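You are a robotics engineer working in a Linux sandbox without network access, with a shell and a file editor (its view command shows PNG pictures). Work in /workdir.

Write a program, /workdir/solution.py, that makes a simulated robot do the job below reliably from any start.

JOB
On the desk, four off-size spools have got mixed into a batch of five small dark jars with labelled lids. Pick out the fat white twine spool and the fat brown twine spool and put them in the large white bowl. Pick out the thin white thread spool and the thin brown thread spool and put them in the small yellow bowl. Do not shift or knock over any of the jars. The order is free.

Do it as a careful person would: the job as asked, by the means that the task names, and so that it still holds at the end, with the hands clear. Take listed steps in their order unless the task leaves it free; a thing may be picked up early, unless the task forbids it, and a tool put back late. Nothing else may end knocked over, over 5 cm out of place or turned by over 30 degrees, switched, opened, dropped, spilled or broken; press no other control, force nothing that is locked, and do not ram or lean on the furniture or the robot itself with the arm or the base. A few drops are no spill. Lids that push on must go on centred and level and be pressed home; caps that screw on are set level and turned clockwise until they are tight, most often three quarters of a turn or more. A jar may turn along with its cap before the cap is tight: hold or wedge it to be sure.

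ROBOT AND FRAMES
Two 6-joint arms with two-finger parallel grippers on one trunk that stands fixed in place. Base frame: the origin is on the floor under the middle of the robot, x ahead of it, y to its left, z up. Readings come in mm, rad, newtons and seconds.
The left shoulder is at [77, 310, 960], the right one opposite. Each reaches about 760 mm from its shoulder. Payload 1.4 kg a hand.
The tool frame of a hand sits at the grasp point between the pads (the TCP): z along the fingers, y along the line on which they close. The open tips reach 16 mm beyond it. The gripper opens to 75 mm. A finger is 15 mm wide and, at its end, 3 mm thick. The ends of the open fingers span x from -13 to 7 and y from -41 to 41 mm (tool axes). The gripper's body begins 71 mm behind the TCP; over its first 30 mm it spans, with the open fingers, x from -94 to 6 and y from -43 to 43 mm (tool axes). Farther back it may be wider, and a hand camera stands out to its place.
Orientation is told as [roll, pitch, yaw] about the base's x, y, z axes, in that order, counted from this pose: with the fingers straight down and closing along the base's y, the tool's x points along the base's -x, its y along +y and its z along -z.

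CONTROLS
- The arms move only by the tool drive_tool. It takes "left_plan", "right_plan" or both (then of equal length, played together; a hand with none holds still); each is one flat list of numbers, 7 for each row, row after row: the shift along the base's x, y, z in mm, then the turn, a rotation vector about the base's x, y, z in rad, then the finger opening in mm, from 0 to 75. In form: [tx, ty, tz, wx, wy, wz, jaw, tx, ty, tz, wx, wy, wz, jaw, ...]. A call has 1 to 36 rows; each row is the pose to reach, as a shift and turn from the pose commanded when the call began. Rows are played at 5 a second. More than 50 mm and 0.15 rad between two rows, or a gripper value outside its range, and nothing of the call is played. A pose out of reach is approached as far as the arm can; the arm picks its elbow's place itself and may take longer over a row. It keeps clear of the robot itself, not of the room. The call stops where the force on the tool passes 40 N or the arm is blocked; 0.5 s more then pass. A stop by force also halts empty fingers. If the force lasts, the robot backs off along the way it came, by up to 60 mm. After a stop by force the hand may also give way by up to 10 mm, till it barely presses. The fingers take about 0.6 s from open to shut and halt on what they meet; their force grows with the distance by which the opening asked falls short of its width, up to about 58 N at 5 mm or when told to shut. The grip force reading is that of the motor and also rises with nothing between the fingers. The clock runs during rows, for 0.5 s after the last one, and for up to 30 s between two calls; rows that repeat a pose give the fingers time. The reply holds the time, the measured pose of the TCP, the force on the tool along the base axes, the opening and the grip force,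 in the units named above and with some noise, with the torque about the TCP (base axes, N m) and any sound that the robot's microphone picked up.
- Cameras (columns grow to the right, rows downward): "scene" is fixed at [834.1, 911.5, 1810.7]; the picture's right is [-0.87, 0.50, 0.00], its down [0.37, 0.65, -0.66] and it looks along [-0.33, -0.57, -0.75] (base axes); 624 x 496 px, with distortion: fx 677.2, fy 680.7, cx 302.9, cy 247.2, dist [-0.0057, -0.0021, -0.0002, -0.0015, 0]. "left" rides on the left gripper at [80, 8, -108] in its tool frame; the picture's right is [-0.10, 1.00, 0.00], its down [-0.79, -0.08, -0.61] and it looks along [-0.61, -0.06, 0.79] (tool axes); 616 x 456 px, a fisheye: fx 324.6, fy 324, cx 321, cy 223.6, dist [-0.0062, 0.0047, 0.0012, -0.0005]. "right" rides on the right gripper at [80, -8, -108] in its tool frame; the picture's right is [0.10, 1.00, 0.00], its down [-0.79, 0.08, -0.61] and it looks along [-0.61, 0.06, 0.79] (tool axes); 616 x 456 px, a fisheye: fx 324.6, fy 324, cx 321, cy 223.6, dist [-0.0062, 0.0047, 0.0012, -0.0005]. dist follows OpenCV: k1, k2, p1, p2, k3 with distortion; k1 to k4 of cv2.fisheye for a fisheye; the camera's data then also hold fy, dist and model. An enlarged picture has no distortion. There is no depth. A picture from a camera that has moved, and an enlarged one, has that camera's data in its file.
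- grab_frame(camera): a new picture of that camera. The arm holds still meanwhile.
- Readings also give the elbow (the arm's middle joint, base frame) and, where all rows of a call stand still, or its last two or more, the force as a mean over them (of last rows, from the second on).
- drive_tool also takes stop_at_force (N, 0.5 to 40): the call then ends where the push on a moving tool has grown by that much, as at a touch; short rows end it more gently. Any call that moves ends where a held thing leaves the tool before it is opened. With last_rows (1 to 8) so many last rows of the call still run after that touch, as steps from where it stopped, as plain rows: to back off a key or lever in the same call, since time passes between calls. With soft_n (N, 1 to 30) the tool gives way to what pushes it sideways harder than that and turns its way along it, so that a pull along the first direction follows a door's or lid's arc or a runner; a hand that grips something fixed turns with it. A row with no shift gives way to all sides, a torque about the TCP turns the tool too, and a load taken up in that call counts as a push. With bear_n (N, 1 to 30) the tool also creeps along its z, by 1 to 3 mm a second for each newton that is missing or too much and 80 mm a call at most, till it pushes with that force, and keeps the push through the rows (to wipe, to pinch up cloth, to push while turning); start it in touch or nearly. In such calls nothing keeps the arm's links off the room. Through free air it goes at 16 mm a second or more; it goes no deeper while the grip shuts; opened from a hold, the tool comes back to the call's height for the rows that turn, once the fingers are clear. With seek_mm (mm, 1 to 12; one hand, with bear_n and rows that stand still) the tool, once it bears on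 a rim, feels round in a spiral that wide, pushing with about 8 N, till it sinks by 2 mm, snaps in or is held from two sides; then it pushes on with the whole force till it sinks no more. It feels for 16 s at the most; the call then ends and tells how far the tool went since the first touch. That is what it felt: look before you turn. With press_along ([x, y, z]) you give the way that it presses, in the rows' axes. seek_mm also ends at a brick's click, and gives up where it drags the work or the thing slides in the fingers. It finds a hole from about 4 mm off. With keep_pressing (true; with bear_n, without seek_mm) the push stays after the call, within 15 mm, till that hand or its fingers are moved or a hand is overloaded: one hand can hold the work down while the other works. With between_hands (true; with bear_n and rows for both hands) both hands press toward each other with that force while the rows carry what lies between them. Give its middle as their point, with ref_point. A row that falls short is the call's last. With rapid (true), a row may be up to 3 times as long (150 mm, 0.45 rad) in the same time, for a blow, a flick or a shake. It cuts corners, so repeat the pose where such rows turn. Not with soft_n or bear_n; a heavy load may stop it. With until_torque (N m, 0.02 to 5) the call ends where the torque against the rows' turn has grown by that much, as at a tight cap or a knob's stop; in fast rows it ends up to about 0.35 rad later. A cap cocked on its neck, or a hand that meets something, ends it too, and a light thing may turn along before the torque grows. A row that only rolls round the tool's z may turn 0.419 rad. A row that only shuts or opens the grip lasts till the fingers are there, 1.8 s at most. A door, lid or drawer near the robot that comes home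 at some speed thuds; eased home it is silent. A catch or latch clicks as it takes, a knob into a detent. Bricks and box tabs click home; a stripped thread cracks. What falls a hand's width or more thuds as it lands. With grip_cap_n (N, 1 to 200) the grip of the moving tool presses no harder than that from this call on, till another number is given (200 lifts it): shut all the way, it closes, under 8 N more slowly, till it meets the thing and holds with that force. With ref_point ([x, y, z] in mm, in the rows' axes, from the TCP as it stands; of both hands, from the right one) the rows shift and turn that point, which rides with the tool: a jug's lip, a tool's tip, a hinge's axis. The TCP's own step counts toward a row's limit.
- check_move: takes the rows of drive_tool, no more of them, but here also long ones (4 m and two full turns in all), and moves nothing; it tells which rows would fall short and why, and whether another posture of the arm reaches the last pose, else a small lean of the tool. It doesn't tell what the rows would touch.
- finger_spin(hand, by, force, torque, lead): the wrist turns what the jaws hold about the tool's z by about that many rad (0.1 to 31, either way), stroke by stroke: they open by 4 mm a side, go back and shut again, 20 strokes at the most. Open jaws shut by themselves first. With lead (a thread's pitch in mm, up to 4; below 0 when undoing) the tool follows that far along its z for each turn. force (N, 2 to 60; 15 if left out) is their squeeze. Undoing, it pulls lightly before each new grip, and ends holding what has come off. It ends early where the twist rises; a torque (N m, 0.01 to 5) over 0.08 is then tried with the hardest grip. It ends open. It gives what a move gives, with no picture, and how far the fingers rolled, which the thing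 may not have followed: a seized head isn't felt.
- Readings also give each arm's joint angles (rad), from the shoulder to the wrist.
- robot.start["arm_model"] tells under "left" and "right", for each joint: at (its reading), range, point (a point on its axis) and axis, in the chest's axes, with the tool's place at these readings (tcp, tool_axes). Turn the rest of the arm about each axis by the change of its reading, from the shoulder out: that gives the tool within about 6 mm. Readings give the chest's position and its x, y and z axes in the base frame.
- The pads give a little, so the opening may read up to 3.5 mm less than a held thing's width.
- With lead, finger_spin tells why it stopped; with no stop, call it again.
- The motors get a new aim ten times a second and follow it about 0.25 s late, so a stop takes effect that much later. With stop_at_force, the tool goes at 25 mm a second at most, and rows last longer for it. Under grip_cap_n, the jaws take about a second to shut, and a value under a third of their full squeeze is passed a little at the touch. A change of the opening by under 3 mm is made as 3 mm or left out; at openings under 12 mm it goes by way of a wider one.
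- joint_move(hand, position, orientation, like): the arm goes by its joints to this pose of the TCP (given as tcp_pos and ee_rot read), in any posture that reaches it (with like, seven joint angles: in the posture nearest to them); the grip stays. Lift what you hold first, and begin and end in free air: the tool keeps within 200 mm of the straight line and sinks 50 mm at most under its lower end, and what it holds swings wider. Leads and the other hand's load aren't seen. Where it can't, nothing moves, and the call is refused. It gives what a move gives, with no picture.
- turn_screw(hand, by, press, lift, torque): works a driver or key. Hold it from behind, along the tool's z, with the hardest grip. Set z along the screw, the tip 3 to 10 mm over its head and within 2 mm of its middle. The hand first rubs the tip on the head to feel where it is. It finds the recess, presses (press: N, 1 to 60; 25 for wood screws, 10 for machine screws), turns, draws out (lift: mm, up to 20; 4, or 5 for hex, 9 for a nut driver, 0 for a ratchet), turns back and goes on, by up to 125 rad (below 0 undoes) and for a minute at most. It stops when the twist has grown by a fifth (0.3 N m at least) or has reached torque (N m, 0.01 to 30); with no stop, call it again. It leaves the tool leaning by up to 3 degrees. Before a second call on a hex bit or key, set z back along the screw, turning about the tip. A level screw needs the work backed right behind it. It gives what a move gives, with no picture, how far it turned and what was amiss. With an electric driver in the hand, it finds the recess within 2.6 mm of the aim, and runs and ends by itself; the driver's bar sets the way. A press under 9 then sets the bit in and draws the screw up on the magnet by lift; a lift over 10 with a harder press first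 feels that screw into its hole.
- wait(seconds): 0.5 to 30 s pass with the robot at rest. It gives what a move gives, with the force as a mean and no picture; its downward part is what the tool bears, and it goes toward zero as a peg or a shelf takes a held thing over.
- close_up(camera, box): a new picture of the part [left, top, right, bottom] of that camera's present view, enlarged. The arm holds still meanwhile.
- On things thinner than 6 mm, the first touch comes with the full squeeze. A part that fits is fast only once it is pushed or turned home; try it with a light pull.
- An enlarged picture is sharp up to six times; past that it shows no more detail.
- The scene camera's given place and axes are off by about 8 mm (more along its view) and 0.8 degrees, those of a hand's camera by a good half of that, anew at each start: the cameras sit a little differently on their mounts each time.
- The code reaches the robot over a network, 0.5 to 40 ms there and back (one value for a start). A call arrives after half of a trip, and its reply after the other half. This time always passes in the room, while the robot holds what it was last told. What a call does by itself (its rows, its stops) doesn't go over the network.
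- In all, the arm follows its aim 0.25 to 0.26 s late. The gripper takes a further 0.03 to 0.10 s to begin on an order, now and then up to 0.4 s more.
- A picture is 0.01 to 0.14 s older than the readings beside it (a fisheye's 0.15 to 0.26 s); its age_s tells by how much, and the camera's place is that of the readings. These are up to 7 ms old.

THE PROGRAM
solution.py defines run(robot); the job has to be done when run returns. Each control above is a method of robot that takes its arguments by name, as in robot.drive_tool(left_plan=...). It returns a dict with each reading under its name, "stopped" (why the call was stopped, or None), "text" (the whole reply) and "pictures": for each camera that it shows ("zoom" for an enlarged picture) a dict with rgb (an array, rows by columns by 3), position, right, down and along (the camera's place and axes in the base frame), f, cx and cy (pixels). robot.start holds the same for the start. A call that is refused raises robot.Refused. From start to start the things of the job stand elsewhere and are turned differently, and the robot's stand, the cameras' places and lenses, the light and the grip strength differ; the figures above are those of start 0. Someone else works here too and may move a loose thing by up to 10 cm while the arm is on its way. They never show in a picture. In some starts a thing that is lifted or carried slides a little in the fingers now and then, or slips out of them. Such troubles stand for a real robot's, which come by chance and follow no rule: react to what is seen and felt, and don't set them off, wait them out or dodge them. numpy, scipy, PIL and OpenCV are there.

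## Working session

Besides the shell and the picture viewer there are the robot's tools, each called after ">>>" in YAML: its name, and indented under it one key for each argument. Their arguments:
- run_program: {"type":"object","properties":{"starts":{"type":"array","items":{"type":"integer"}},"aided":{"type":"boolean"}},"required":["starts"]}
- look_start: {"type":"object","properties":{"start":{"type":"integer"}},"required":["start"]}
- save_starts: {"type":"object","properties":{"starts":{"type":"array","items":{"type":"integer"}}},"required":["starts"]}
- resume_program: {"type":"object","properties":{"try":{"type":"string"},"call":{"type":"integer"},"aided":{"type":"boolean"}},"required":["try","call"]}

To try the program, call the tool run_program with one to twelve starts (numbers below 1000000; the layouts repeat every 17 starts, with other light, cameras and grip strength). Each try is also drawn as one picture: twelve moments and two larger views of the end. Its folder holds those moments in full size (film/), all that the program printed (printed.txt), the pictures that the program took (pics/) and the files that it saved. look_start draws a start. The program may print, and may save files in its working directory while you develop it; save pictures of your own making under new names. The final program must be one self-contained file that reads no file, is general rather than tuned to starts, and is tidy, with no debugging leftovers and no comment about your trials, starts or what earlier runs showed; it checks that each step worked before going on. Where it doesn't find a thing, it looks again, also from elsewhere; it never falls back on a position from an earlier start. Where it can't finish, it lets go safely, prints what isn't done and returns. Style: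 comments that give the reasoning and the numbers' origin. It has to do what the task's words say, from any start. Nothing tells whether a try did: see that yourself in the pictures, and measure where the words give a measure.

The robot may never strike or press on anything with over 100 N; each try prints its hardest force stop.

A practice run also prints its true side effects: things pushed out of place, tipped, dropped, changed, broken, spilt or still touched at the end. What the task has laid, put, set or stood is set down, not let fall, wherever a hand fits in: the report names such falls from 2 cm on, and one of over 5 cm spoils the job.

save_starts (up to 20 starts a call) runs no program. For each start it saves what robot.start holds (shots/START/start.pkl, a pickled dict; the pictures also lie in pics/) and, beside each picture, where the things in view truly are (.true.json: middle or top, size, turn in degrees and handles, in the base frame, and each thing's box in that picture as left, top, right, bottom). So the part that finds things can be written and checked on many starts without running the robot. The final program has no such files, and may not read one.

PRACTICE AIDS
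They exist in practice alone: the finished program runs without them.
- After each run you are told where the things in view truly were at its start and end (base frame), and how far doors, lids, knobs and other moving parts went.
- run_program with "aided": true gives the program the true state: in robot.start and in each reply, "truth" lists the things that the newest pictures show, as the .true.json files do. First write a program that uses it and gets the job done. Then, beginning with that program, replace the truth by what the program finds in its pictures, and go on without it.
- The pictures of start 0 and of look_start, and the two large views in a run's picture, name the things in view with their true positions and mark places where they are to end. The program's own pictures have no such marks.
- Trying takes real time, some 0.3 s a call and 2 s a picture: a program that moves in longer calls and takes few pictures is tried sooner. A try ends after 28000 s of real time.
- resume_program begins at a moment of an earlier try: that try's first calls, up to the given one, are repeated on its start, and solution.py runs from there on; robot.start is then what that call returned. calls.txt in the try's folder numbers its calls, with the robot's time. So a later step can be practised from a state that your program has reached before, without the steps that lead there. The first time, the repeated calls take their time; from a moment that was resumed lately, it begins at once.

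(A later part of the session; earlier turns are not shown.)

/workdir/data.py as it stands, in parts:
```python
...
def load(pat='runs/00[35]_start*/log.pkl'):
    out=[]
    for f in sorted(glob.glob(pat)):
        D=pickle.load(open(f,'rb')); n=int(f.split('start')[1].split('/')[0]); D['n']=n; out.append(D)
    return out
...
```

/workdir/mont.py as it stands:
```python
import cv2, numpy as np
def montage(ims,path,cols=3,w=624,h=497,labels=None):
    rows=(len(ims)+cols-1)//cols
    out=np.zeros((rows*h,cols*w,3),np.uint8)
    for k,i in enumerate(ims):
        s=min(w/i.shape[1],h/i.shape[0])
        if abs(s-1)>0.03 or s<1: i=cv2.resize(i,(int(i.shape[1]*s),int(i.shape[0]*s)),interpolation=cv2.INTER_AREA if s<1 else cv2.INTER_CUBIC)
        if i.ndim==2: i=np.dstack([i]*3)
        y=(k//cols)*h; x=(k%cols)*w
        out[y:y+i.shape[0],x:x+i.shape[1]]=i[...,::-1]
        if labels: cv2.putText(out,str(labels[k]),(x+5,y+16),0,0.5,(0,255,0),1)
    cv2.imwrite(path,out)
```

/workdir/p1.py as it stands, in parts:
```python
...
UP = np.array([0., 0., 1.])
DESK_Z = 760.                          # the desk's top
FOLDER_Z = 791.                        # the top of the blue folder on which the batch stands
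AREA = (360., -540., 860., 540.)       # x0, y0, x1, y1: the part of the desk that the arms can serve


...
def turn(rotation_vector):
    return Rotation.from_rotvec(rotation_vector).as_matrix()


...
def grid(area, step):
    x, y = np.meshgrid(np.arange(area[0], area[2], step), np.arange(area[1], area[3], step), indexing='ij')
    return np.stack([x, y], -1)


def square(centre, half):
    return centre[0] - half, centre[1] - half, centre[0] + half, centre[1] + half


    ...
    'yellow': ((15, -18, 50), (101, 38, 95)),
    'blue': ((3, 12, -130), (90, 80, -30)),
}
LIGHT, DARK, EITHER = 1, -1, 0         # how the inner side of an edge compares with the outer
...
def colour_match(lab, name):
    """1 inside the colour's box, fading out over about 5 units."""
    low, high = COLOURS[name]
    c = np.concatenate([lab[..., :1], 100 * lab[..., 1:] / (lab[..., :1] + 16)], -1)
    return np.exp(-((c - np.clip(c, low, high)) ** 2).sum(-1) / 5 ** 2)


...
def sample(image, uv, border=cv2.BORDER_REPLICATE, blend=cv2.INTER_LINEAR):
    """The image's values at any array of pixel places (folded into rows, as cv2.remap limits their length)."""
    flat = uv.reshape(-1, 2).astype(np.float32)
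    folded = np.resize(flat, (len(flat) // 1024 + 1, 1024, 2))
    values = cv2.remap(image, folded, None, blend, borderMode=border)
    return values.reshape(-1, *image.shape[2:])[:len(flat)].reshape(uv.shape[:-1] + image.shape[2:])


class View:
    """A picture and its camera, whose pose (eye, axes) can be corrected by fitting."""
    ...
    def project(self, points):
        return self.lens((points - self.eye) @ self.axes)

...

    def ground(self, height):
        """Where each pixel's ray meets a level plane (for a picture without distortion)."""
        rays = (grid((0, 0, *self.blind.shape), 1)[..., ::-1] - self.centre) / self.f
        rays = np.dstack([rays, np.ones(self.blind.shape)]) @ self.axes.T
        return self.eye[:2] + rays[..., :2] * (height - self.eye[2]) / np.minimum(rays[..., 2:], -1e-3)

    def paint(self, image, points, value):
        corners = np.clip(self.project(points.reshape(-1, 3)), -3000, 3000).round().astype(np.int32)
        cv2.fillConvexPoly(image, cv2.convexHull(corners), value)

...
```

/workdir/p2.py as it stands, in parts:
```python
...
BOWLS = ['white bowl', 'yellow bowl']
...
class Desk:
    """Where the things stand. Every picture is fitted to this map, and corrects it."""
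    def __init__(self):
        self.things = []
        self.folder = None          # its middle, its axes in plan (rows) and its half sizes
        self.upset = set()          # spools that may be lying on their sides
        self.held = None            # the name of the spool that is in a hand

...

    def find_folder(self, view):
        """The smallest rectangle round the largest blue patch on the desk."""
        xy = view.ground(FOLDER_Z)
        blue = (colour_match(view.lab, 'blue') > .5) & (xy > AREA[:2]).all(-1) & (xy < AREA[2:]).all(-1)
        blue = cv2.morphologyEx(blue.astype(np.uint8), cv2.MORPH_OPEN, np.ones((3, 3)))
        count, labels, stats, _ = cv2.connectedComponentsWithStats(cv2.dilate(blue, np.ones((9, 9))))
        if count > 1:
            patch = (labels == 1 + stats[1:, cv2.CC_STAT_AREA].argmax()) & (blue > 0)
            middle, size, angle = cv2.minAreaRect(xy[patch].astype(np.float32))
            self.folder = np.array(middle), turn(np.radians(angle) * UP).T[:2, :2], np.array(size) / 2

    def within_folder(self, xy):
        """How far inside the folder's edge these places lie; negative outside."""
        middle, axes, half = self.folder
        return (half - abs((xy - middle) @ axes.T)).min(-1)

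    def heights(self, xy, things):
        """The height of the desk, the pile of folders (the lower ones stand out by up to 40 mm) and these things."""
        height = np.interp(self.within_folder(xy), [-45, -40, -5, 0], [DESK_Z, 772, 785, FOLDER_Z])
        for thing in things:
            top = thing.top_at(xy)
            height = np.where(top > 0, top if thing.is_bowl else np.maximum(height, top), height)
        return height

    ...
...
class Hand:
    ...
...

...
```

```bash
            # A little slack is kept, since every picture's fit has errors of its own.
            thing.middle, thing.axis = fitted.middle, fitted.axis
            thing.slack = np.maximum(slack, .4 * self.slack_of(thing))
        return True

    def revise(self, view):
        """Seek each thing that isn't plainly at its place as far round as it may have been moved (100 mm)."""
        in_sight, changed = {}, False
        for thing in self.things:
            thing.score, in_sight[thing] = view.judge(thing, self.others(thing))
        for thing in sorted(self.things, key=lambda each: -in_sight[each] - each.is_bowl):
            if thing.score < SURE:
                match = self.search(view, thing.name, square(thing.middle, 115), self.others(thing))
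                if match and match.score > max(SURE, thing.score + .1):
                    vars(thing).update(vars(match))
                    changed = True
        return changed

    def complete(self, view, names, area=AREA):
        """Add the missing things that the picture shows, the surest first, as it may hide part of the next."""
        while True:
            matches = [self.search(view, name, area, self.things) for name in self.missing() if name in names]
            best = max(filter(None, matches), key=lambda match: match.score, default=None)
            if best is None or best.score < SURE:
                return
            self.things.append(best)

    def update(self, view, pivot, spreads):
        """Take in a picture, trying the spreads of its camera's pose in turn. Tells whether it fits the map."""
        fits = any(self.register(view, pivot, spread) for spread in spreads)
        if self.revise(view):
            fits = self.register(view, pivot, spreads[0])
        if fits:
            self.complete(view, EXPECTED)
        return fits


class Relief:
    """A height map of the desk, which tells how low the hand can come."""
    STEP = 1.5
    AREA = (AREA[0] - 150, AREA[1] - 60, AREA[2] + 30, AREA[3] + 60)      # the hand's camera trails behind

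    def __init__(self, desk, things):
        self.maps = {0: desk.heights(grid(self.AREA, self.STEP), things).astype(np.float32)}

    def lowest(self, position, points, margin):
        """The least height of the TCP above `position` at which points round it pass everything by a margin."""
        if margin not in self.maps:
            size = 2 * round(margin / self.STEP) + 1
            self.maps[margin] = cv2.dilate(self.maps[0], cv2.getStructuringElement(cv2.MORPH_ELLIPSE, (size, size)))
        cells = (position[..., None, :2] + points[..., :2] - self.AREA[:2]) / self.STEP
        return (sample(self.maps[margin], cells[..., ::-1], blend=cv2.INTER_NEAREST) - points[..., 2]).max(-1)

    def room(self, position, points):
        """How far the points keep from everything to the side, up to 12 mm; negative if they hit something."""
        return 1.5 * sum(self.lowest(position, points, margin) + margin / 4 < position[..., 2]
                         for margin in np.arange(0, 13, 1.5)) - 1.5


class SceneCamera:
    def __init__(self, robot, desk):
        self.robot, self.desk = robot, desk
        self.whole = View(robot.start['pictures']['scene'])
        self.shift, self.twist = np.zeros(3), np.eye(3)     # what takes its given pose to the map's frame

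    def zoom(self, area):
        corners = np.array([[x, y, z] for x in area[::2] for y in area[1::2] for z in (DESK_Z, FOLDER_Z + 65)])
        uv = np.clip(self.whole.project(corners), 0, self.whole.blind.shape[::-1])
        box = [int(value) for value in (*uv.min(0), *uv.max(0))]
        if min(box[2] - box[0], box[3] - box[1]) < 30:
            box = [0, 0, *self.whole.blind.shape[::-1]]
        view = View(self.robot.close_up(camera='scene', box=box)['pictures']['zoom'])
        view.eye, view.axes = view.eye + self.shift, self.twist @ view.axes
        return view

    def look(self, middle, half):
        """Bring the map up to date in a square of the desk."""
        view = self.zoom(square(middle, half))
        eye, axes = view.eye, view.axes
        if self.desk.update(view, np.r_[middle[:2], FOLDER_Z], [np.r_[4, 4, 8, .004, .004, .004]]):
            self.shift, self.twist = self.shift + view.eye - eye, view.axes @ axes.T @ self.twist
        else:
            self.desk.complete(view, EXPECTED)

    def first_map(self):
        view = self.zoom(AREA)
        self.desk.find_folder(view)
        if self.desk.folder is None:
            raise Setback('the folder with the jars is not to be seen')
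        self.desk.complete(view, BOWLS)
        area = square(self.desk.folder[0], 165)
        self.desk.complete(self.zoom(area), EXPECTED, area)


# ---------------------------------------------------------------------------------------------
# The arms and hands

DOWN = np.diag([-1., 1., -1.])          # the tool's axes at zero roll, pitch and yaw
WIDE = 75.                              # the fingers' largest opening
TRAVEL_Z = 915.                         # the fingertips then pass 45 mm over the tallest spool
GRIP_N = 20.                            # ample for a spool of under 100 g, and gentle on its card core

# A finger's sections, measured in pictures: its z and the x of its front edge (tool axes), and its thickness.
# Its back is flat, at x = 6.
FINGER = np.array([(16, -6, 3), (-12, -30, 7), (-34, -52, 15), (-60, -95, 24), (-74, -95, 24)], float)


def tool_axes(yaw, tilt):
    """Fingers that close level and lean forward from straight down by `tilt`, toward the heading `yaw`."""
    angles = np.stack(np.broadcast_arrays(-tilt, yaw), -1)
    return Rotation.from_euler('yz', angles).as_matrix() @ DOWN


def finger_points(opening, sections=FINGER):
    """Points on the faces of both fingers in the tool frame: (2, sections, 10, 3)."""
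    return np.array([[[(x, sign * (opening / 2 + y), z) for x in np.linspace(front, 6, 5) for y in (0, thickness)]
                      for z, front, thickness in sections] for sign in (-1, 1)])


def hand_points(opening):
    """Points on all that can touch something: the fingers, the body's lower edge and the camera."""
    depth = np.linspace(0, len(FINGER) - 1, 21)
    sections = np.stack([np.interp(depth, range(len(FINGER)), column) for column in FINGER.T], 1)
    body = [(x, y, z) for x, z in ((6, -71), (20, -101)) for y in range(-60, 61, 15)]
    camera = [(80 + x, y, -108 + z) for x in (-14, 14) for y in (-22, 0, 22) for z in (-14, 14)]
    return np.vstack([finger_points(opening, sections).reshape(-1, 3), body, camera])


def finger_outline(opening):
    """The fingers' silhouette from the hand's camera: the inner face's front edge and the back's outer edge."""
    front = [(6, 0, 16)] + [(x, 0, z) for z, x, _ in FINGER[:3]]
    back = [(6, thickness, z) for z, _, thickness in FINGER[:3]]
    parts = []
    for sign in (-1, 1):
        for line, out in ((front, (-1, 0, 1)), (back, (0, sign, 0))):
            corners = np.add(line, (0, opening / 2, 0)) * (1, sign, 1)
            for a, b in zip(corners, corners[1:]):
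                parts += [(place, unit(b - a), out, DARK, True) for place in np.linspace(a, b, 12)[1:-1]]
    return Edges(*(np.array(field) for field in zip(*parts)))


def spun(axes, points):
    """Points of the tool frame as offsets in the base frame, for one or many orientations of the tool."""
    return points @ np.swapaxes(axes, -1, -2)


class Arm:
    """Tells from the robot's own model which poses an arm reaches."""

    def __init__(self, start, side):
        model = start['arm_model'][side]
        chest, origin = np.array(start['chest axes']), np.array(start['chest position'])
        real = np.ptp(model['range'], axis=1) > 0
        self.angles = np.array(model['at'])[real]
        self.points = np.array(model['point'])[real] @ chest + origin
        self.ways = unit(np.array(model['axis'])[real] @ chest)
        self.position = np.array(model['tcp']) @ chest + origin
        self.axes = Rotation.from_matrix((np.array(model['tool_axes']) @ chest).T).as_matrix()
        # Leave the joints some play for corrections, most of all at the stretched elbow.
        self.limits = np.array(model['range'])[real].T + [[.12, .12, .42, .12, .12, .12], [-.12] * 6]

    def bearing(self, position):
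        """The heading from the arm's first joint to a place."""
        return np.arctan2(position[..., 1] - self.points[0, 1], position[..., 0] - self.points[0, 0])

    def reaches(self, position, axes):
        """For n poses: whether damped least squares comes within 1 mm (0.005 rad counts as much)."""
        angles = np.tile(self.angles, (len(position), 1))
        for _ in range(40):
            spin, shift, joints = np.eye(3), np.zeros(3), []
            for point, way, change in zip(self.points, self.ways, (angles - self.angles).T):
                joints.append((spin @ point + shift, spin @ way + 0 * position))
                spin = spin @ turn(np.outer(change, way))
                shift = joints[-1][0] - spin @ point
            tcp = spin @ self.position + shift
            miss = np.hstack([position - tcp, 200 * turn_between(spin @ self.axes, axes)])
            slopes = np.stack([np.hstack([np.cross(way, tcp - point), 200 * way]) for point, way in joints], 1)
            normal = slopes @ np.swapaxes(slopes, 1, 2) + 100 * np.eye(6)
            step = np.linalg.solve(normal, slopes @ miss[..., None])[..., 0]
            angles = np.clip(angles + step / np.maximum(abs(step).max(1, keepdims=True) / .3, 1), *self.limits)
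        return np.linalg.norm(miss, axis=1) < 1


class Hand:
    """One hand and its camera. `position` and `axes` are its true pose: the readings, corrected by the last look."""

    def __init__(self, robot, side, desk):
        self.robot, self.side, self.desk = robot, side, desk
        self.arm = Arm(robot.start, side)
        self.sign = 1 if side == 'left' else -1
        self.shift, self.twist = np.zeros(3), np.eye(3)
        self.opening = WIDE             # as ordered; `width` is as read
        self.load = None                # the spool between the fingers, in the tool frame
        self.way = np.inf               # how far it has gone since the last look that fitted
        self.calibrated = False
        self.read(robot.start)
        camera = View(robot.start['pictures'][side])
        self.mount = (camera.eye - self.position) @ self.axes, self.axes.T @ camera.axes

    def read(self, reply):
        self.read_position = np.array(reply[f'{self.side}_tcp_pos'])
        self.read_axes = Rotation.from_euler('xyz', reply[f'{self.side}_ee_rot']).as_matrix() @ DOWN
        self.width = reply[f'{self.side}_gripper_width']

    @property
    def position(self):
        return self.read_position + self.shift

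    @property
    def axes(self):
        return self.read_axes @ self.twist

    def reaches(self, position, axes, *heights):
        """For n poses: whether the arm reaches each, and also the places at these heights over it."""
        positions = [position] + [position * (1, 1, 0) + height * UP for height in heights]
        reached = self.arm.reaches(np.vstack(positions) - self.shift, np.vstack([axes @ self.twist.T] * len(positions)))
        return reached.reshape(len(positions), -1).all(0)

    def body(self, opening=None):
        """Points on the hand and what it holds, in the tool frame."""
        points = hand_points(self.width if opening is None else opening)
        return points if self.load is None else np.vstack([points, self.load.rings().reshape(-1, 3)])

    def move(self, position=None, axes=None, opening=None, pace=25, **options):
        """Go straight by what is missing to a pose, easing in and out, at `pace` mm a row on average.

        Friction holds the arm back by up to 10 mm, so it may stop short but doesn't overshoot.
        Two rows at rest follow, as the hand's pictures are a quarter of a second old.
        """
        shift = np.zeros(3) if position is None else position - self.position
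        spin = np.zeros(3) if axes is None else turn_between(self.axes, axes)
        self.opening = self.opening if opening is None else float(opening)
        count = int(min(max(np.linalg.norm(shift) / pace, np.linalg.norm(spin) / .08) + 1, 34))
        part = np.minimum(np.arange(1, count + 3) / count, 1)
        rows = np.insert(np.outer(part * part * (3 - 2 * part), np.r_[shift, spin]), 6, self.opening, 1)
        reply = self.robot.drive_tool(**{f'{self.side}_plan': rows.ravel().tolist()}, **options)
        self.read(reply)
        self.way += np.linalg.norm(shift) + 200 * np.linalg.norm(spin)
        if self.load is not None and self.width < 2 * self.load.shape.radius - 9:
            name, self.load, self.desk.held = self.load.name, None, None
            self.desk.upset.add(name)
            raise Setback(f'the {name} has slipped out of the fingers')
        if reply['stopped']:
            raise Setback(f'the {self.side} arm was stopped: {reply["stopped"]}')

    def rise(self, height, pace=25):
        """Go straight up until at this height. After that, friction lets no level move sink lower."""
        start = self.position
        for _ in range(3):
            if self.position[2] > height - 3:
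                return
            self.move(np.r_[start[:2], height], pace=pace)

    def travel(self, position, axes):
        self.rise(TRAVEL_Z)
        self.move(position, axes)

    def park(self):
        """Beside the robot's shoulder the hand is clear of the desk, the other arm and the scene camera's view."""
        place = self.arm.points[0] * (1, 1, 0) + (170, 180 * self.sign, 1010)
        if np.linalg.norm(place - self.position) > 40:
            self.travel(place, tool_axes(.8 * self.sign, 0.))

    def overlook(self, yaw, distance=440):
        """Go to where the camera overlooks the desk in this direction."""
        self.travel(self.arm.points[0] * (1, 1, 0) + distance * heading(yaw) + 960 * UP, tool_axes(yaw, .26))

    def picture(self):
        """A new picture, with its camera's pose in the tool frame."""
        view = View(self.robot.grab_frame(camera=self.side)['pictures'][self.side])
        view.eye, view.axes = self.mount
        return view

    def calibrate(self, yaw):
        """Find the camera's true place on the hand (it is up to 20 mm off) from the outline of the fingers.

        The median of three pictures is taken, as a dark background can mislead one of them.
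        """
        self.move(opening=WIDE)
        spread, eyes = np.array([6, 4, 6, 0, 0, 0]) + 1e-6, []
        for direction in np.linspace(0, yaw, 3):
            self.overlook(direction)
            view, outline = self.picture(), finger_outline(self.width)
            view.align(outline, view.eye, spread)
            view.refine(lambda: (outline, None), [], np.diag(spread ** 2), view.eye)
            eyes.append(view.eye)
        self.mount, self.calibrated = (np.median(eyes, 0), self.mount[1]), True

    def follow_load(self, view):
        """Find the held spool in the picture: between flat pads it can slide, and pivot about the tool's y."""
        shifts = np.insert(grid((-18, -18, 19, 19), 3).reshape(-1, 2), 1, 0, 1)
        ways = turn(np.outer(np.arange(-.6, .61, .1), (0, 1, 0))) @ self.load.axis
        match = view.find(self.load.name, np.tile(self.load.middle + shifts, (len(ways), 1)),
                          np.repeat(ways, len(shifts), 0), [], lambda _: np.array([3, 1, 3, .03, .06, .03]))
        self.load.score = view.judge(self.load, [])[0]
        if match and match.score > max(FAIR, self.load.score):
            self.load = match

    def look(self):
        """Take a picture and correct the hand's pose and the map by it. Tells whether it fitted."""
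        view = self.picture()
        for finger in finger_points(self.width):
            view.paint(view.blind, finger, 1)
        view.paint(view.blind, np.array([(x, y, -74) for x in (-300, 20) for y in (-200, 200)]), 1)     # the body
        view.blind = cv2.dilate(view.blind, np.ones((5, 5)))
        if self.load is not None:
            self.follow_load(view)
            view.paint(view.blind, self.load.rings(), 1)
        view.eye, view.axes = self.position + self.axes @ view.eye, self.axes @ view.axes
        # The readings' error changes by about 3 mm and 0.01 rad in a short move, and more in a long one.
        # Before the first look the map's own error adds to it.
        near = np.repeat(np.minimum([3 + .02 * self.way, .01 + .0001 * self.way], [10, .03]), 3)
        far = np.repeat([14, .05], 3)
        if not self.desk.update(view, self.position, [near, far] if self.way < np.inf else [far]):
            return False
        axes = view.axes @ self.mount[1].T
        self.shift = view.eye - axes @ self.mount[0] - self.read_position
        self.twist, self.way = self.read_axes.T @ axes, 0.
        return True

    def descend(self, aim, tolerance):
        """Come down from above onto the pose that aim() gives from the newest map, looking at each stage.

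        Above the gate, where the hand would pass over everything near, it is free to line up. It goes
        through the gate only when it is within `tolerance` along the line on which the fingers close.
        """
        for _ in range(14):
            if not self.look():
                raise Setback(f'the {self.side} camera does not show what the map holds')
            position, axes = aim()
            error = position - self.position
            across, ahead = abs(error @ axes[:, 1]), abs(error @ np.cross(axes[:, 1], UP))
            askew = np.linalg.norm(turn_between(self.axes, axes))
            lined_up = across < tolerance and ahead < 4.5 and askew < .07
            if lined_up and abs(error[2]) < 3.5:
                return
            gate = Relief(self.desk, self.desk.things).lowest(position, spun(axes, self.body()), 12) + 8
            height = self.position[2]
            if height > gate + 7:
                height = max(gate, height - 30, position[2])
            elif lined_up:
                height = position[2]
            elif max(across, ahead) > 9:
                self.rise(gate + 15)
                height = self.position[2]
            self.move(np.r_[position[:2], height], axes, pace=10)
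        raise Setback(f'the {self.side} hand does not come to rest where it should')


# ---------------------------------------------------------------------------------------------
# The job

TILTS = np.radians(np.arange(10, 59, 4))       # a leaning hand reaches farther; 28 degrees give the best view
Grasp = namedtuple('Grasp', 'offset axes opening room')     # offset: from the spool's middle to the TCP


def plan_grasp(hand, spool, bowl):
    """The reachable grasp from above with the most room round the fingers, or None."""
    desk = hand.desk
    swing, tilt = (a.ravel() for a in np.meshgrid(np.radians(np.arange(-90, 91, 6)), TILTS))
    axes = tool_axes(hand.arm.bearing(spool.middle) + swing, tilt)
    # A standing spool is held 10 mm above its middle, so that the pads lie along half its wall.
    # On a lying one the fingertips, 17 mm below the TCP, must stay off the ground.
    offset = UP * (10 if spool.upright else max(21 - spool.shape.radius, 0))
    position = np.tile(spool.middle + offset, (len(axes), 1))
    skew = abs(axes[:, :, 1] @ spool.axis)
    usable = ((skew < .12) | (skew > .995)) & hand.reaches(position, axes, TRAVEL_Z)
    if bowl is not None:        # the spool stays level only if the hand leans as much at the bowl
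        yaw = hand.arm.bearing(bowl.middle)
        there = np.tile(bowl.middle + 30 * heading(yaw) + 25 * UP, (len(axes), 1))
        usable &= hand.reaches(there, tool_axes(yaw, tilt), TRAVEL_Z)
    relief, best = Relief(desk, desk.others(spool)), (-np.inf, None)
    for i in np.flatnonzero(usable):
        span = spool.span(axes[i, :, 1])
        for opening in np.minimum(span + np.array([10, 14, 18, 24]), WIDE):
            room = min(relief.room(position[i], spun(axes[i], hand_points(opening))), (opening - span) / 2)
            merit = 12 * np.log(room + 2) - 3 * abs(swing[i]) - 6 * abs(tilt[i] - .5)
            if room >= 1.5 and merit > best[0]:
                best = merit, Grasp(offset, axes[i], opening, room)
    return best[1]


def plan_rest(hand, spots, wish):
    """Where and how to set the held spool down: low, level, near `wish` and with room to open the fingers."""
    relief, load = Relief(hand.desk, hand.desk.things), hand.load
    was_upright = abs((hand.axes @ load.axis)[2]) > .7
    opened = hand_points(min(hand.width + 14, WIDE))
    options = []
    for swing in np.radians(np.arange(-75, 76, 15)):
        for tilt in TILTS:
            axes = tool_axes(hand.arm.bearing(wish) + swing, tilt)
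            rise = abs((axes @ load.axis)[2])
            lean = np.arccos(min(rise, 1)) if was_upright else np.arcsin(min(rise, 1))
            if lean < .3:
                points = spun(axes, load.rings().reshape(-1, 3))
                position = np.insert(spots - (axes @ load.middle)[:2], 2, 0, 1)
                position[:, 2] = relief.lowest(position, points, 0)
                foot = relief.lowest(position, points, 4.5) + points[:, 2].min()
                room = np.minimum(relief.room(position, spun(axes, opened)), 6)
                cost = foot + .4 * np.linalg.norm(spots - wish[:2], axis=1) + 25 * lean + 2 * abs(swing) - room
                options += [(cost[i], position[i], axes) for i in np.argsort(cost + 1e3 * (room < 0))[:6] if room[i] >= 0]
    options.sort(key=lambda option: option[0])
    if options:
        _, position, axes = (np.array(field) for field in zip(*options))
        for i in np.flatnonzero(hand.reaches(position, axes, TRAVEL_Z - 20)):
            return position[i], axes[i]
    raise Setback(f'no place for the {load.name} is within reach')


def plan_way(hand, position, axes):
    """A corner for the way to `position`, and the height for it: as low as can be, and wide of the jars."""
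    desk, start, body = hand.desk, hand.position, hand.body()
    relief = Relief(desk, desk.things)
    halfway = turn(turn_between(hand.axes, axes) / 2) @ hand.axes
    corners = np.insert(grid(square(start, 150), 25).reshape(-1, 2), 2, TRAVEL_Z - 20, 1)
    corners = corners[(corners[:, 0] > AREA[0] + 90) & hand.reaches(corners, np.tile(hand.axes, (len(corners), 1, 1)))]
    jars = np.array([thing.middle[:2] for thing in desk.things if thing.name == 'jar']).reshape(-1, 2)
    options = []
    for corner in [start, *corners]:
        first, second = np.linspace(start, corner, 10), np.linspace(corner, position, 30)
        turns = turn(np.outer(np.linspace(0, 1, 30), turn_between(hand.axes, axes))) @ hand.axes
        height = max(relief.lowest(first, spun(hand.axes, body), 15).max(),
                     relief.lowest(second, spun(turns, body), 24).max()) + 14
        way = np.vstack([first, second])[:, :2]
        length = np.linalg.norm(np.diff(way, axis=0), axis=1)
        near_jars = np.exp(-(np.linalg.norm(way[1:, None] - jars, axis=2) / 60) ** 2).sum(1)
        options.append((height + length @ (.1 + near_jars), corner, height))
    return min(options, key=lambda option: option[0])[1:]


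class Job:
    def __init__(self, robot):
        self.robot, self.desk = robot, Desk()
        self.hands = [Hand(robot, side, self.desk) for side in ('left', 'right')]
        self.scene = SceneCamera(robot, self.desk)

    def use(self, hand):
        """Make way for this hand, and have it find its bearings if it comes from afar."""
        for other in self.hands:
            if other is not hand:
                other.park()
        if hand.way > 400:
            yaw = hand.arm.bearing(self.desk.folder[0])
            if not hand.calibrated:
                hand.calibrate(yaw)
            for distance in (440, 380, 470):
                hand.overlook(yaw, distance)
                if hand.look():
                    return
            raise Setback(f'the {hand.side} camera does not show what the map holds')

    def hand_for(self, bowl):
        return min(self.hands, key=lambda hand: np.linalg.norm((bowl.middle - hand.arm.points[0])[:2]))

    def survey(self):
        """Look over the desk with the arms out of the way, and seek what is missing from other sides."""
        desk = self.desk
        for hand in self.hands:
            hand.park()
        if desk.folder is None:
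            self.scene.first_map()
        else:
            self.scene.look(desk.folder[0], 165)
            for bowl in filter(None, map(desk.get, BOWLS)):
                self.scene.look(bowl.middle, 150)
        for hand in self.hands:
            for yaw, distance in ((-.6, 440), (-.9, 400), (-.3, 400), (.1, 400)):
                if desk.missing():
                    self.use(hand)
                    hand.overlook(hand.sign * yaw, distance)
                    hand.look()
        desk.upset.update(set(desk.missing()) & set(BOWL_FOR))

    def pick(self, hand, spool, grasp):
        desk, planned = self.desk, spool.middle

        def aim():
            if spool.score < FAIR:
                desk.forget(spool.name)
                raise Setback(f'the {spool.name} is not where it was')
            position = spool.middle + grasp.offset
            room = Relief(desk, desk.others(spool)).room(position, spun(grasp.axes, hand_points(grasp.opening)))
            if np.linalg.norm(spool.middle - planned) > 15 or room < min(grasp.room - 3, 4.5):
                raise Setback(f'the {spool.name} or a neighbour has been moved')
            return position, grasp.axes

        hand.rise(TRAVEL_Z)
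        hand.move(np.r_[spool.middle[:2], TRAVEL_Z], grasp.axes, grasp.opening)
        hand.descend(aim, np.clip(grasp.room / 3, 1.5, 3))
        hand.move(opening=0, grip_cap_n=GRIP_N)
        # The pads give by up to 3.5 mm, and thread lies 3 mm thinner than its flanges.
        if not -8 < hand.width - spool.span(hand.axes[:, 1]) < 4:
            hand.move(opening=grasp.opening)
            raise Setback(f'the fingers have missed the {spool.name}')
        hand.load = Thing(spool.name, (spool.middle - hand.position) @ hand.axes * (1, 0, 1), spool.axis @ hand.axes)
        desk.things, desk.held = desk.others(spool), spool.name

    def carry(self, hand, position, axes):
        corner, height = plan_way(hand, position, axes)
        hand.rise(height, pace=12)
        for place, attitude in ((corner, hand.axes), (position, axes)):
            if np.linalg.norm((place - hand.position)[:2]) > 10:
                hand.move(np.r_[place[:2], max(hand.position[2], height)], attitude, pace=18)

    def set_down(self, hand, plan, anchor):
        """Bring the held spool to the pose that plan() gives, following the thing `anchor`, and let it go there."""
        desk = self.desk
        for _ in range(4):
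            position, axes = plan()
            if np.linalg.norm((position - hand.position)[:2]) < 15 and hand.way == 0:
                break
            self.carry(hand, position, axes)
            if not hand.look():
                raise Setback(f'the {hand.side} camera does not show what the map holds')
        spot, planned = position + axes @ hand.load.middle - anchor.middle, anchor.middle

        def aim():
            if np.linalg.norm(anchor.middle - planned) > 15:
                raise Setback(f'the {anchor.name} has been moved')
            goal = anchor.middle + spot - axes @ hand.load.middle
            goal[2] = Relief(desk, desk.things).lowest(goal, spun(axes, hand.load.rings().reshape(-1, 3)), 0)
            if goal[2] > position[2] + 20:
                raise Setback(f'something is in the way of the {hand.load.name}')
            return goal, axes

        hand.descend(aim, 3)
        self.let_go(hand)

    def let_go(self, hand):
        """Press on by the few mm that the heights may be off (the soft arm makes that 1 N), open and rise."""
        desk, load = self.desk, hand.load
        hand.move(hand.position - 5 * UP, pace=4)
        spool = Thing(load.name, hand.position + hand.axes @ load.middle, hand.axes @ load.axis)
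        spool.slack = desk.slack_of(spool)
        desk.things, desk.held, hand.load = desk.things + [spool], None, None
        hand.move(opening=min(hand.width + 18, WIDE))
        hand.rise(hand.position[2] + 55, pace=10)
        hand.look()

    def put_in_bowl(self, hand, bowl):
        def plan():
            # The first spool goes to the far side, which leaves the second its room in the camera's sight.
            empty = not any(self.desk.bowl_round(thing) is bowl for thing in self.desk.things)
            wish = bowl.middle + empty * (hand.load.shape.radius + 3) * heading(hand.arm.bearing(bowl.middle))
            spots = grid(square(bowl.middle, bowl.shape.radius), 3).reshape(-1, 2)
            return plan_rest(hand, spots[np.linalg.norm(spots - bowl.middle[:2], axis=1) < .6 * bowl.shape.radius], wish)

        self.set_down(hand, plan, bowl)

    def sort(self, name):
        spool, bowl = self.desk.get(name), self.desk.get(BOWL_FOR[name])
        hand = self.hand_for(bowl)
        self.use(hand)
        grasp = plan_grasp(hand, spool, bowl)
        if grasp is None:
            raise Setback(f'there is no way to grip the {name}')
        self.pick(hand, spool, grasp)
        self.put_in_bowl(hand, bowl)

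    def left_to_do(self):
        return [name for name in BOWL_FOR if not self.desk.is_done(name)]

    def work(self):
        desk = self.desk
        self.survey()
        for _ in range(12):
            ready = [name for name in self.left_to_do() if desk.get(name) and desk.get(BOWL_FOR[name])]
            try:
                if ready:
                    # The twine goes first, being taller and more in the way; of each kind the nearer first.
                    self.sort(min(ready, key=lambda name: ('thread' in name, np.linalg.norm(
                        desk.get(name).middle - self.hand_for(desk.get(BOWL_FOR[name])).arm.points[0]))))
                else:
                    self.survey()
                    if not self.left_to_do():
                        return
            except Setback as setback:
                print(f'Starting over, as {setback}.')
                for hand in self.hands:
                    if hand.load is not None:
                        self.put_in_bowl(hand, desk.get(BOWL_FOR[hand.load.name]))


def run(robot):
    job = Job(robot)
    job.work()
    print('not done:', job.left_to_do())
E
cat > dbg.py <<'E'


# ======================= DEV ONLY =======================
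import pickle, time, traceback
LOG = []; VERB = []; STATE = dict(truth=None, t=0)
def say(*a): VERB.append(' '.join(str(x) for x in a))
def r1(x): return np.round(np.asarray(x, float), 1).tolist()
class Spy:
    def __init__(s, robot): s._r = robot; s.start = robot.start; s.Refused = robot.Refused; s.n = 0
    def __getattr__(s, k):
        f = getattr(s._r, k)
        def g(**kw):
            r = f(**kw); s.n += 1; STATE['n'] = s.n
            if r.get('pictures'): STATE['pic'] = list(r['pictures'].values())[0]; STATE['truth'] = r.get('truth')
            STATE['reply'] = r
            return r
        return g
def snap(things): return [(t.name, t.middle.copy(), t.axis.copy(), t.score) for t in things]
_update = Desk.update
def update(self, view, pivot, spreads):
    before = snap(self.things); pose = view.eye.copy(), view.axes.copy(); t0 = time.process_time()
    ok = _update(self, view, pivot, spreads)
    LOG.append(dict(n=STATE['n'], pic=STATE['pic'], truth=STATE['truth'], before=before, after=snap(self.things), pose0=pose, pose=(view.eye, view.axes), ok=ok,
                    blind=view.blind.copy(), pivot=pivot, spreads=spreads, folder=self.folder, upset=set(self.upset), held=self.held, slack=[t.slack.copy() for t in self.things]))
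    ch = [(a[0], r1(b[1] - a[1])) for a, b in zip(before, snap(self.things)) if np.linalg.norm(a[1] - b[1]) > 5] + [('NEW', b[0], r1(b[1]), r1(b[2])) for b in snap(self.things)[len(before):]]
    say(f'  #{STATE["n"]} L{len(LOG)-1} look ok={ok} cam', r1(view.eye - pose[0]), r1(np.degrees(turn_between(pose[1], view.axes))), ' '.join(f'{"".join(w[0] for w in t.name.split()[:1])}{t.name.split()[1][:2] if " " in t.name else ""}{t.score*100:.0f}' for t in self.things), ch or '', f'{time.process_time()-t0:.1f}s')
    return ok
Desk.update = update
_look = Hand.look
def look(self):
    ok = _look(self)
    LOG[-1].update(side=self.side, position=self.position, axes=self.axes, width=self.width, mount=self.mount, load=self.load and snap([self.load])[0])
    if self.load: say('     load', r1(self.load.middle), np.round(self.load.axis, 2), round(self.load.score, 2))
    return ok
Hand.look = look
_move = Hand.move
def move(self, position=None, axes=None, opening=None, **kw):
    p0 = self.position
    try: _move(self, position, axes, opening, **kw)
    finally:
        say(f'  #{STATE["n"]} {self.side[0]} move', '' if position is None else f'by {r1(position-p0)} to {r1(position)} err {r1(self.position-position)}', '' if axes is None else f'rot {r1(np.degrees(turn_between(axes,self.axes)))}', 'w', self.width, 'F', r1(STATE['reply'].get(self.side+'_force', 0)), STATE['reply'].get('stopped') or '', [l for l in STATE['reply'].get('text', '').split('\n') if 'sound' in l.lower() or 'heard' in l.lower()] or '')
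Hand.move = move
_pg = plan_grasp
def plan_grasp(hand, spool, bowl):
    t0 = time.process_time(); g = _pg(hand, spool, bowl)
    say('GRASP', spool.name, r1(spool.middle), np.round(spool.axis, 2), g and ('tilt', r1(np.degrees(np.arccos(-g.axes[2, 2]))), 'yaw', r1(np.degrees(np.arctan2(g.axes[1, 2], g.axes[0, 2]))), 'bearing', r1(np.degrees(hand.arm.bearing(spool.middle))), 'open', r1(g.opening), 'room', r1(g.room)), f'{time.process_time()-t0:.1f}s')
    return g
_pr = plan_rest
def plan_rest(hand, spots, wish):
    t0 = time.process_time(); p, a = _pr(hand, spots, wish)
    say('REST', r1(p + a @ hand.load.middle), 'wish', r1(wish), 'tilt', r1(np.degrees(np.arccos(-a[2, 2]))), 'yaw', r1(np.degrees(np.arctan2(a[1, 2], a[0, 2]))), f'{time.process_time()-t0:.1f}s')
    return p, a
_si = Setback.__init__
def si(self, *a): say('SETBACK', *a); Exception.__init__(self, *a)
Setback.__init__ = si
_run = run
def run(robot):
    spy = Spy(robot); t0 = time.time()
    try: _run(spy)
    except Exception: print(traceback.format_exc()[-1500:]); say(traceback.format_exc())
    finally:
        print(f'calls {spy.n} looks {len(LOG)} real {time.time()-t0:.0f}s cpu {time.process_time():.0f}s')
        open('verbose.txt', 'w').write('\n'.join(VERB) + '\n')
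        pickle.dump(LOG, open('looks.pkl', 'wb'))
E
cat > build.sh <<'E'
cd /workdir && cat p1.py p2.py > main.py && cat main.py dbg.py > solution.py && python -c "import solution" && wc -l main.py
E
chmod +x build.sh; ./build.sh
cat > t8.py <<'E'
from main import *
import pickle,glob,time
from mont import montage
class Fake:
    def __init__(s,D,start): s.start=start; s.q=[l['pic'] for l in D['log'] if l['cam']=='scene']
    def close_up(s,**k): return dict(pictures=dict(zoom=s.q.pop(0)))
for f in sorted(glob.glob('runs/005_*/log.pkl')):
    D=pickle.load(open(f,'rb')); n=int(f.split('start')[1].split('/')[0])
    start=pickle.load(open(f'shots/{n}/start.pkl','rb'))
    job=Job(Fake(D,start)); t0=time.time(); job.scene.first_map(); d=job.desk
    T=D['log'][0]['truth']
    print(n,'%.1fs'%(time.time()-t0),'missing',d.missing(),'folder',d.folder[0].round(),(2*d.folder[2]).round(),[t['centre'] for t in T if t['name']=='pocket folder'][:1],[round(t.score,2) for t in d.things])
    for name in BOWL_FOR:
        b=d.get(BOWL_FOR[name]); h=job.hand_for(b); t0=time.time(); g=plan_grasp(h,d.get(name),b)
        print('    ',name,g and (round(np.degrees(np.arccos(-g.axes[2,2]))),round(np.degrees(np.arctan2(g.axes[1,2],g.axes[0,2])-h.arm.bearing(d.get(name).middle))),round(g.opening),round(g.room,1)),'%.1fs'%(time.time()-t0),end='')
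    print()
E
python t8.py
```

```text
1144 main.py
0 14.0s missing [] folder [631. -16.] [309. 238.] [] [0.82, 0.76, 0.77, 0.7, 0.6, 0.58, 0.64, 0.52, 0.55, 0.55, 0.51]
     white twine spool (38, -6, 73, np.float64(12.0)) 1.2s     brown twine spool (38, 0, 73, np.float64(12.0)) 1.0s     white thread spool (30, 6, 51, np.float64(12.0)) 1.2s     brown thread spool (38, 60, 51, np.float64(10.5)) 1.3s
11 7.8s missing [] folder [631. -89.] [317. 250.] [] [0.65, 0.56, 0.67, 0.59, 0.53, 0.53, 0.51, 0.5, 0.49, 0.45, 0.4]
     white twine spool (30, 0, 73, np.float64(12.0)) 1.5s     brown twine spool (34, 0, 73, np.float64(12.0)) 1.0s     white thread spool (30, 0, 51, np.float64(12.0)) 1.2s     brown thread spool (30, 0, 51, np.float64(12.0)) 1.5s
13 8.0s missing ['jar'] folder [625.  45.] [304. 256.] [] [0.58, 0.5, 0.69, 0.69, 0.51, 0.49, 0.48, 0.48, 0.47, 0.44]
     white twine spool (30, -24, 73, np.float64(12.0)) 1.4s     brown twine spool (30, -18, 73, np.float64(12.0)) 1.4s     white thread spool (54, 0, 45, np.float64(7.5)) 0.5s     brown thread spool (30, 0, 51, np.float64(12.0)) 1.2s
14 11.8s missing [] folder [679. -13.] [311. 245.] [] [0.75, 0.52, 0.8, 0.79, 0.64, 0.61, 0.59, 0.59, 0.57, 0.54, 0.59]
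     white twine spool (30, 0, 73, np.float64(12.0)) 1.4s     brown twine spool (38, 0, 73, np.float64(12.0)) 0.9s     white thread spool (34, 0, 51, np.float64(12.0)) 1.0s     brown thread spool (30, 0, 51, np.float64(12.0)) 1.3s
16 10.7s missing ['brown thread spool', 'brown twine spool', 'white twine spool'] folder [696.  -0.] [204. 236.] [] [0.83, 0.72, 0.78, 0.76, 0.73, 0.58, 0.57, 0.54]Traceback (most recent call last):
  File "/workdir/t8.py", line 14, in <module>
    b=d.get(BOWL_FOR[name]); h=job.hand_for(b); t0=time.time(); g=plan_grasp(h,d.get(name),b)
                                                                  ~~~~~~~~~~^^^^^^^^^^^^^^^^^
  File "/workdir/main.py", line 918, in plan_grasp
    axes = tool_axes(hand.arm.bearing(spool.middle) + swing, tilt)
                                      ^^^^^^^^^^^^
AttributeError: 'NoneType' object has no attribute 'middle'
```

```bash
cd /workdir && wc -l p1.py p2.py && cat > t9.py <<'E'
from main import *
import pickle,glob,time
from mont import montage
ims=[]
for n in (16,13,11):
    D=pickle.load(open(f'runs/005_start{n}/log.pkl','rb'))
    p=D['log'][0]['pic']; v=View(p); ims.append(p['rgb'])
    b=100*v.lab[...,2]/(v.lab[...,0]+16)
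    ims.append(np.dstack([(colour_match(v.lab,'blue')>.5)*255,(b<-12)*255,(b<-4)*255]).astype(np.uint8))
montage(ims[::2]+ims[1::2],'tmp/m.png',3,520,410)
E
python t9.py
```

```text
  436 p1.py
  708 p2.py
 1144 total
```

View /workdir/tmp/m.png

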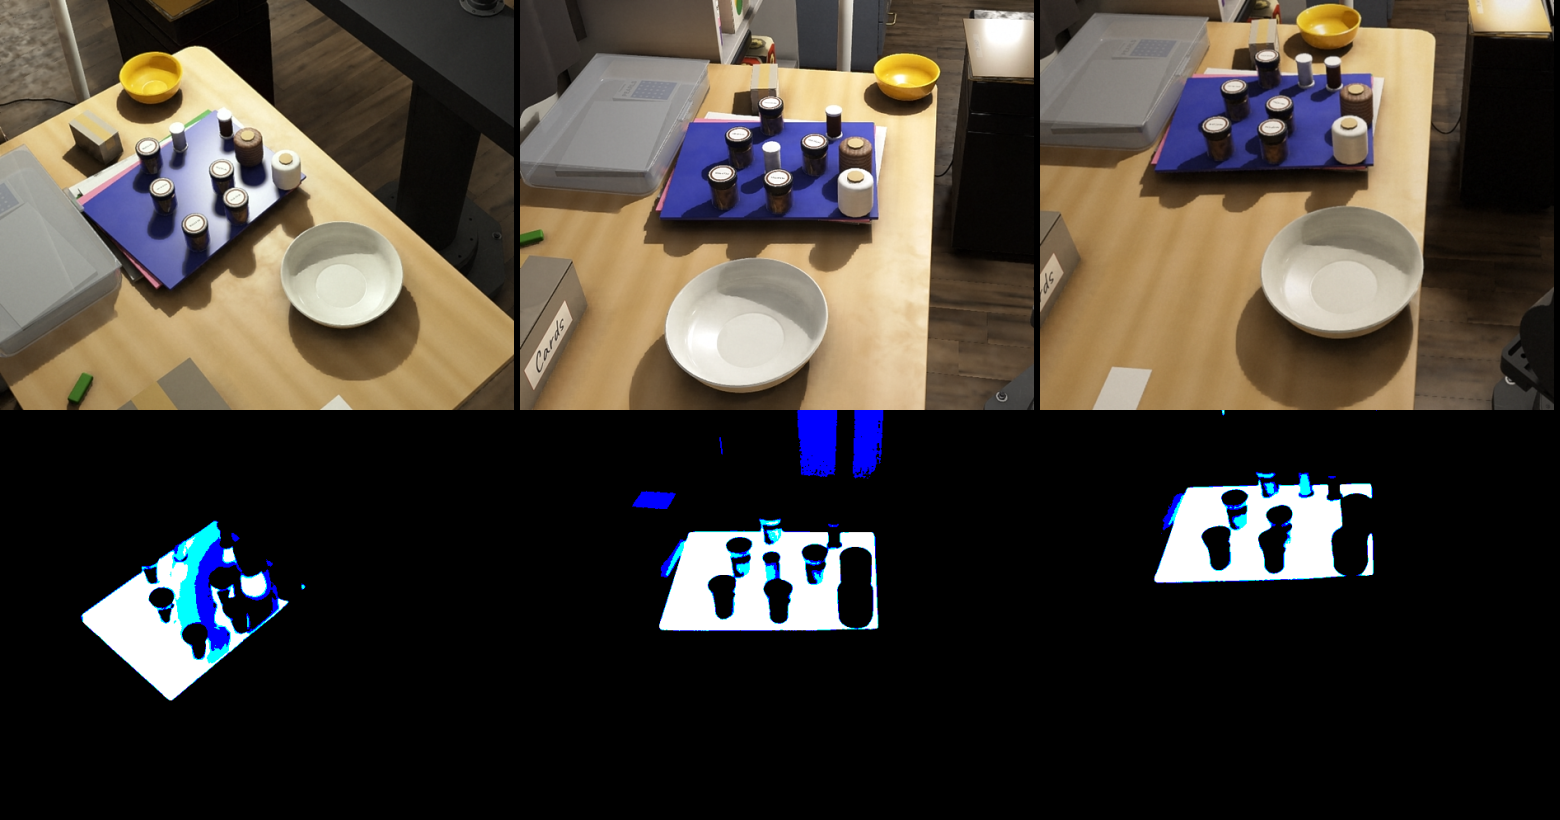

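```bash
cd /workdir && python - <<'E'
import re
s=open('p1.py').read()
a=s.index("    def ground(self, height):"); b=s.index("    def paint(self")
s=s[:a]+s[b:]
s=s.replace("    'blue': ((3, 12, -130), (90, 80, -30)),\n","")
s=s.replace("FOLDER_Z = 791.                        # the top of the blue folder on which the batch stands\n","FOLDER_Z = 791.                        # the top of the blue folder on which the batch stands\nFOLDER_SIZE = np.array([310., 235.])\n")
open('p1.py','w').write(s)
s=open('p2.py').read()
a=s.index("    def find_folder(self, view):"); b=s.index("    def heights(self")
s=s[:a]+'''    def find_folder(self, view):
        """Lay the folder's outline over the most blue and the least wood; glare and things count for neither."""
        blue = np.clip(-view.lab[..., 2] / (view.lab[..., 0] + 16) / .25, -1, 1)
        best, step = .1, 3
        for yaw in np.radians(np.arange(0, 180, 1.5)):
            axes = turn(yaw * UP).T[:2]
            places = grid(square((0, 0), 400), step) @ axes + (np.mean(AREA[::2]), 0, FOLDER_Z)
            plan = sample(blue, view.project(places), cv2.BORDER_CONSTANT)
            share = cv2.blur(plan, (FOLDER_SIZE[::-1] / step).astype(int), borderType=cv2.BORDER_CONSTANT)
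            if share.max() > best:
                best, self.folder = share.max(), (places.reshape(-1, 3)[share.argmax(), :2], axes[:, :2])

    def within_folder(self, xy):
        """How far inside the folder's edge these places lie; negative outside."""
        middle, axes = self.folder
        return (FOLDER_SIZE / 2 - abs((xy - middle) @ axes.T)).min(-1)

'''+s[b:]
s=s.replace("its middle, its axes in plan (rows) and its half sizes","its middle and its axes (rows), in plan")
open('p2.py','w').write(s)
E
./build.sh; cat > t10.py <<'E'
from main import *
import pickle,glob,time,json
for n in range(17):
    start=pickle.load(open(f'shots/{n}/start.pkl','rb'))
    d=Desk(); t0=time.time(); v=View(start['pictures']['scene']); d.find_folder(v); d.complete(v,BOWLS)
    T=json.load(open(glob.glob(f'shots/{n}/pics/*scene*.true.json')[0])); T=T if isinstance(T,list) else T['things']
    tw=[t for t in T if t['name']=='twine spool'][0]['centre']
    B={'white bowl':[t['centre'] for t in T if t['name']=='bowl'],'yellow bowl':[t['centre'] for t in T if t['name']=='glazed bowl']}
    print(n,(d.folder[0]-tw[:2]-[134,-85]).round(),np.degrees(np.arctan2(*d.folder[1][0][::-1])).round(1),[(t.name[0],round(t.score,2),B[t.name] and (t.middle-B[t.name][0])[:2].round().tolist()) for t in d.things],'%.1f'%(time.time()-t0))
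E
python t10.py; sed -i 's/,(2\*d.folder\[2\]).round(),.*\[:1\],/,/' t8.py; sed -i 's/        b=d.get(BOWL_FOR\[name\]);/        if not d.get(name): continue\n        b=d.get(BOWL_FOR[name]);/; s/round(g.room,1)/round(float(g.room),1)/' t8.py; python t8.py
```

```text
1139 main.py
0 [-0. 11.] 6.0 [('w', 0.77, [-4.0, 5.0]), ('y', 0.77, [-3.0, 10.0])] 2.8
1 [ 2. 21.] 7.5 [('y', 0.66, [1.0, 24.0]), ('w', 0.62, [3.0, 10.0])] 3.7
2 [-5. -5.] 6.0 [('w', 0.77, [-1.0, -6.0]), ('y', 0.73, [-11.0, -10.0])] 2.7
3 [-3.  1.] 6.0 [('y', 0.74, [-5.0, 1.0]), ('w', 0.7, [1.0, -3.0])] 3.4
4 [ 11. -16.] 7.5 [('y', 0.71, [7.0, -25.0]), ('w', 0.66, [4.0, -11.0])] 3.5
5 [  0. -32.] 7.5 [('w', 0.65, [-1.0, -28.0]), ('y', 0.59, [-3.0, -48.0])] 2.5
6 [-2. 12.] 7.5 [('y', 0.76, [-4.0, 7.0]), ('w', 0.68, [-11.0, 7.0])] 3.2
7 [56.  6.] 7.5 [('w', 0.65, [6.0, -1.0]), ('y', 0.59, [12.0, -14.0])] 2.3
8 [20. 25.] 7.5 [('y', 0.55, [22.0, 37.0]), ('w', 0.44, [14.0, 8.0])] 2.7
9 [-6.  5.] 6.0 [('y', 0.67, [-8.0, 1.0]), ('w', 0.59, [-5.0, 2.0])] 3.0
10 [21. -8.] 7.5 [('w', 0.76, [13.0, -6.0]), ('y', 0.72, [14.0, -11.0])] 2.3
11 [ 39. -10.] 3.0 [('y', 0.65, [-3.0, -30.0]), ('w', 0.44, [-9.0, -3.0])] 3.0
12 [7. 9.] 7.5 [('w', 0.77, [4.0, 2.0]), ('y', 0.63, [10.0, 8.0])] 2.4
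13 [-11.  36.] 6.0 [('y', 0.65, [-10.0, 46.0]), ('w', 0.55, [-9.0, 23.0])] 3.5
14 [-7.  9.] 7.5 [('y', 0.77, [-4.0, 10.0]), ('w', 0.64, [-11.0, 17.0])] 3.1
15 [7. 2.] 7.5 [('w', 0.83, [5.0, -4.0]), ('y', 0.75, [10.0, -2.0])] 2.3
16 [14. 19.] 6.0 [('y', 0.8, [7.0, 19.0]), ('w', 0.75, [8.0, 16.0])] 3.2
0 12.7s missing [] folder [632. -13.] [0.82, 0.76, 0.77, 0.7, 0.59, 0.58, 0.64, 0.52, 0.55, 0.55, 0.51]
     white twine spool (38, -6, 73, 12.0) 1.1s     brown twine spool (38, 0, 73, 12.0) 0.9s     white thread spool (30, 6, 51, 12.0) 1.1s     brown thread spool (38, 60, 51, 10.5) 1.2s
11 9.8s missing ['brown twine spool', 'white twine spool'] folder [673. -82.] [0.65, 0.56, 0.67, 0.59, 0.51, 0.5, 0.49, 0.44, 0.41]
     white thread spool (30, 0, 51, 12.0) 1.2s     brown thread spool (30, 0, 51, 12.0) 1.3s
13 7.9s missing [] folder [624.  61.] [0.58, 0.5, 0.69, 0.69, 0.51, 0.49, 0.48, 0.47, 0.47, 0.46, 0.45]
     white twine spool (30, -24, 73, 12.0) 1.4s     brown twine spool (30, -18, 73, 12.0) 1.4s     white thread spool (54, 0, 45, 7.5) 0.5s     brown thread spool (30, 0, 51, 12.0) 1.1s
14 12.2s missing [] folder [678. -16.] [0.75, 0.52, 0.8, 0.79, 0.64, 0.61, 0.59, 0.58, 0.56, 0.55, 0.59]
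     white twine spool (30, 0, 73, 12.0) 1.4s     brown twine spool (38, 0, 73, 12.0) 0.9s     white thread spool (34, 0, 51, 12.0) 1.0s     brown thread spool (30, 0, 51, 12.0) 1.3s
16 11.5s missing [] folder [646.  -6.] [0.83, 0.72, 0.78, 0.75, 0.73, 0.63, 0.59, 0.58, 0.55, 0.54, 0.46]
     white twine spool (30, 0, 73, 12.0) 1.5s     brown twine spool (30, 0, 73, 12.0) 1.1s     white thread spool (30, 0, 51, 12.0) 1.0s     brown thread spool (30, -12, 51, 12.0) 1.5s
3 11.3s missing [] folder [632. -74.] [0.75, 0.7, 0.67, 0.65, 0.58, 0.56, 0.68, 0.51, 0.5, 0.49, 0.45]
     white twine spool (30, -24, 73, 12.0) 1.4s     brown twine spool (30, -24, 73, 12.0) 1.1s     white thread spool (30, 0, 51, 12.0) 1.3s     brown thread spool (30, 48, 51, 12.0) 1.9s
4 10.8s missing ['white twine spool'] folder [726. -37.] [0.71, 0.69, 0.64, 0.61, 0.55, 0.59, 0.5, 0.55, 0.5, 0.49]
     brown twine spool (42, -12, 73, 12.0) 0.8s     white thread spool (38, 0, 51, 12.0) 0.9s     brown thread spool (30, 36, 51, 12.0) 1.4s
9 10.4s missing [] folder [629. -20.] [0.67, 0.6, 0.61, 0.59, 0.62, 0.58, 0.57, 0.56, 0.54, 0.53, 0.51]
     white twine spool (30, 0, 73, 12.0) 1.9s     brown twine spool (30, 0, 73, 12.0) 1.3s     white thread spool (30, 0, 51, 12.0) 1.4s     brown thread spool (30, -6, 51, 12.0) 1.8s
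```

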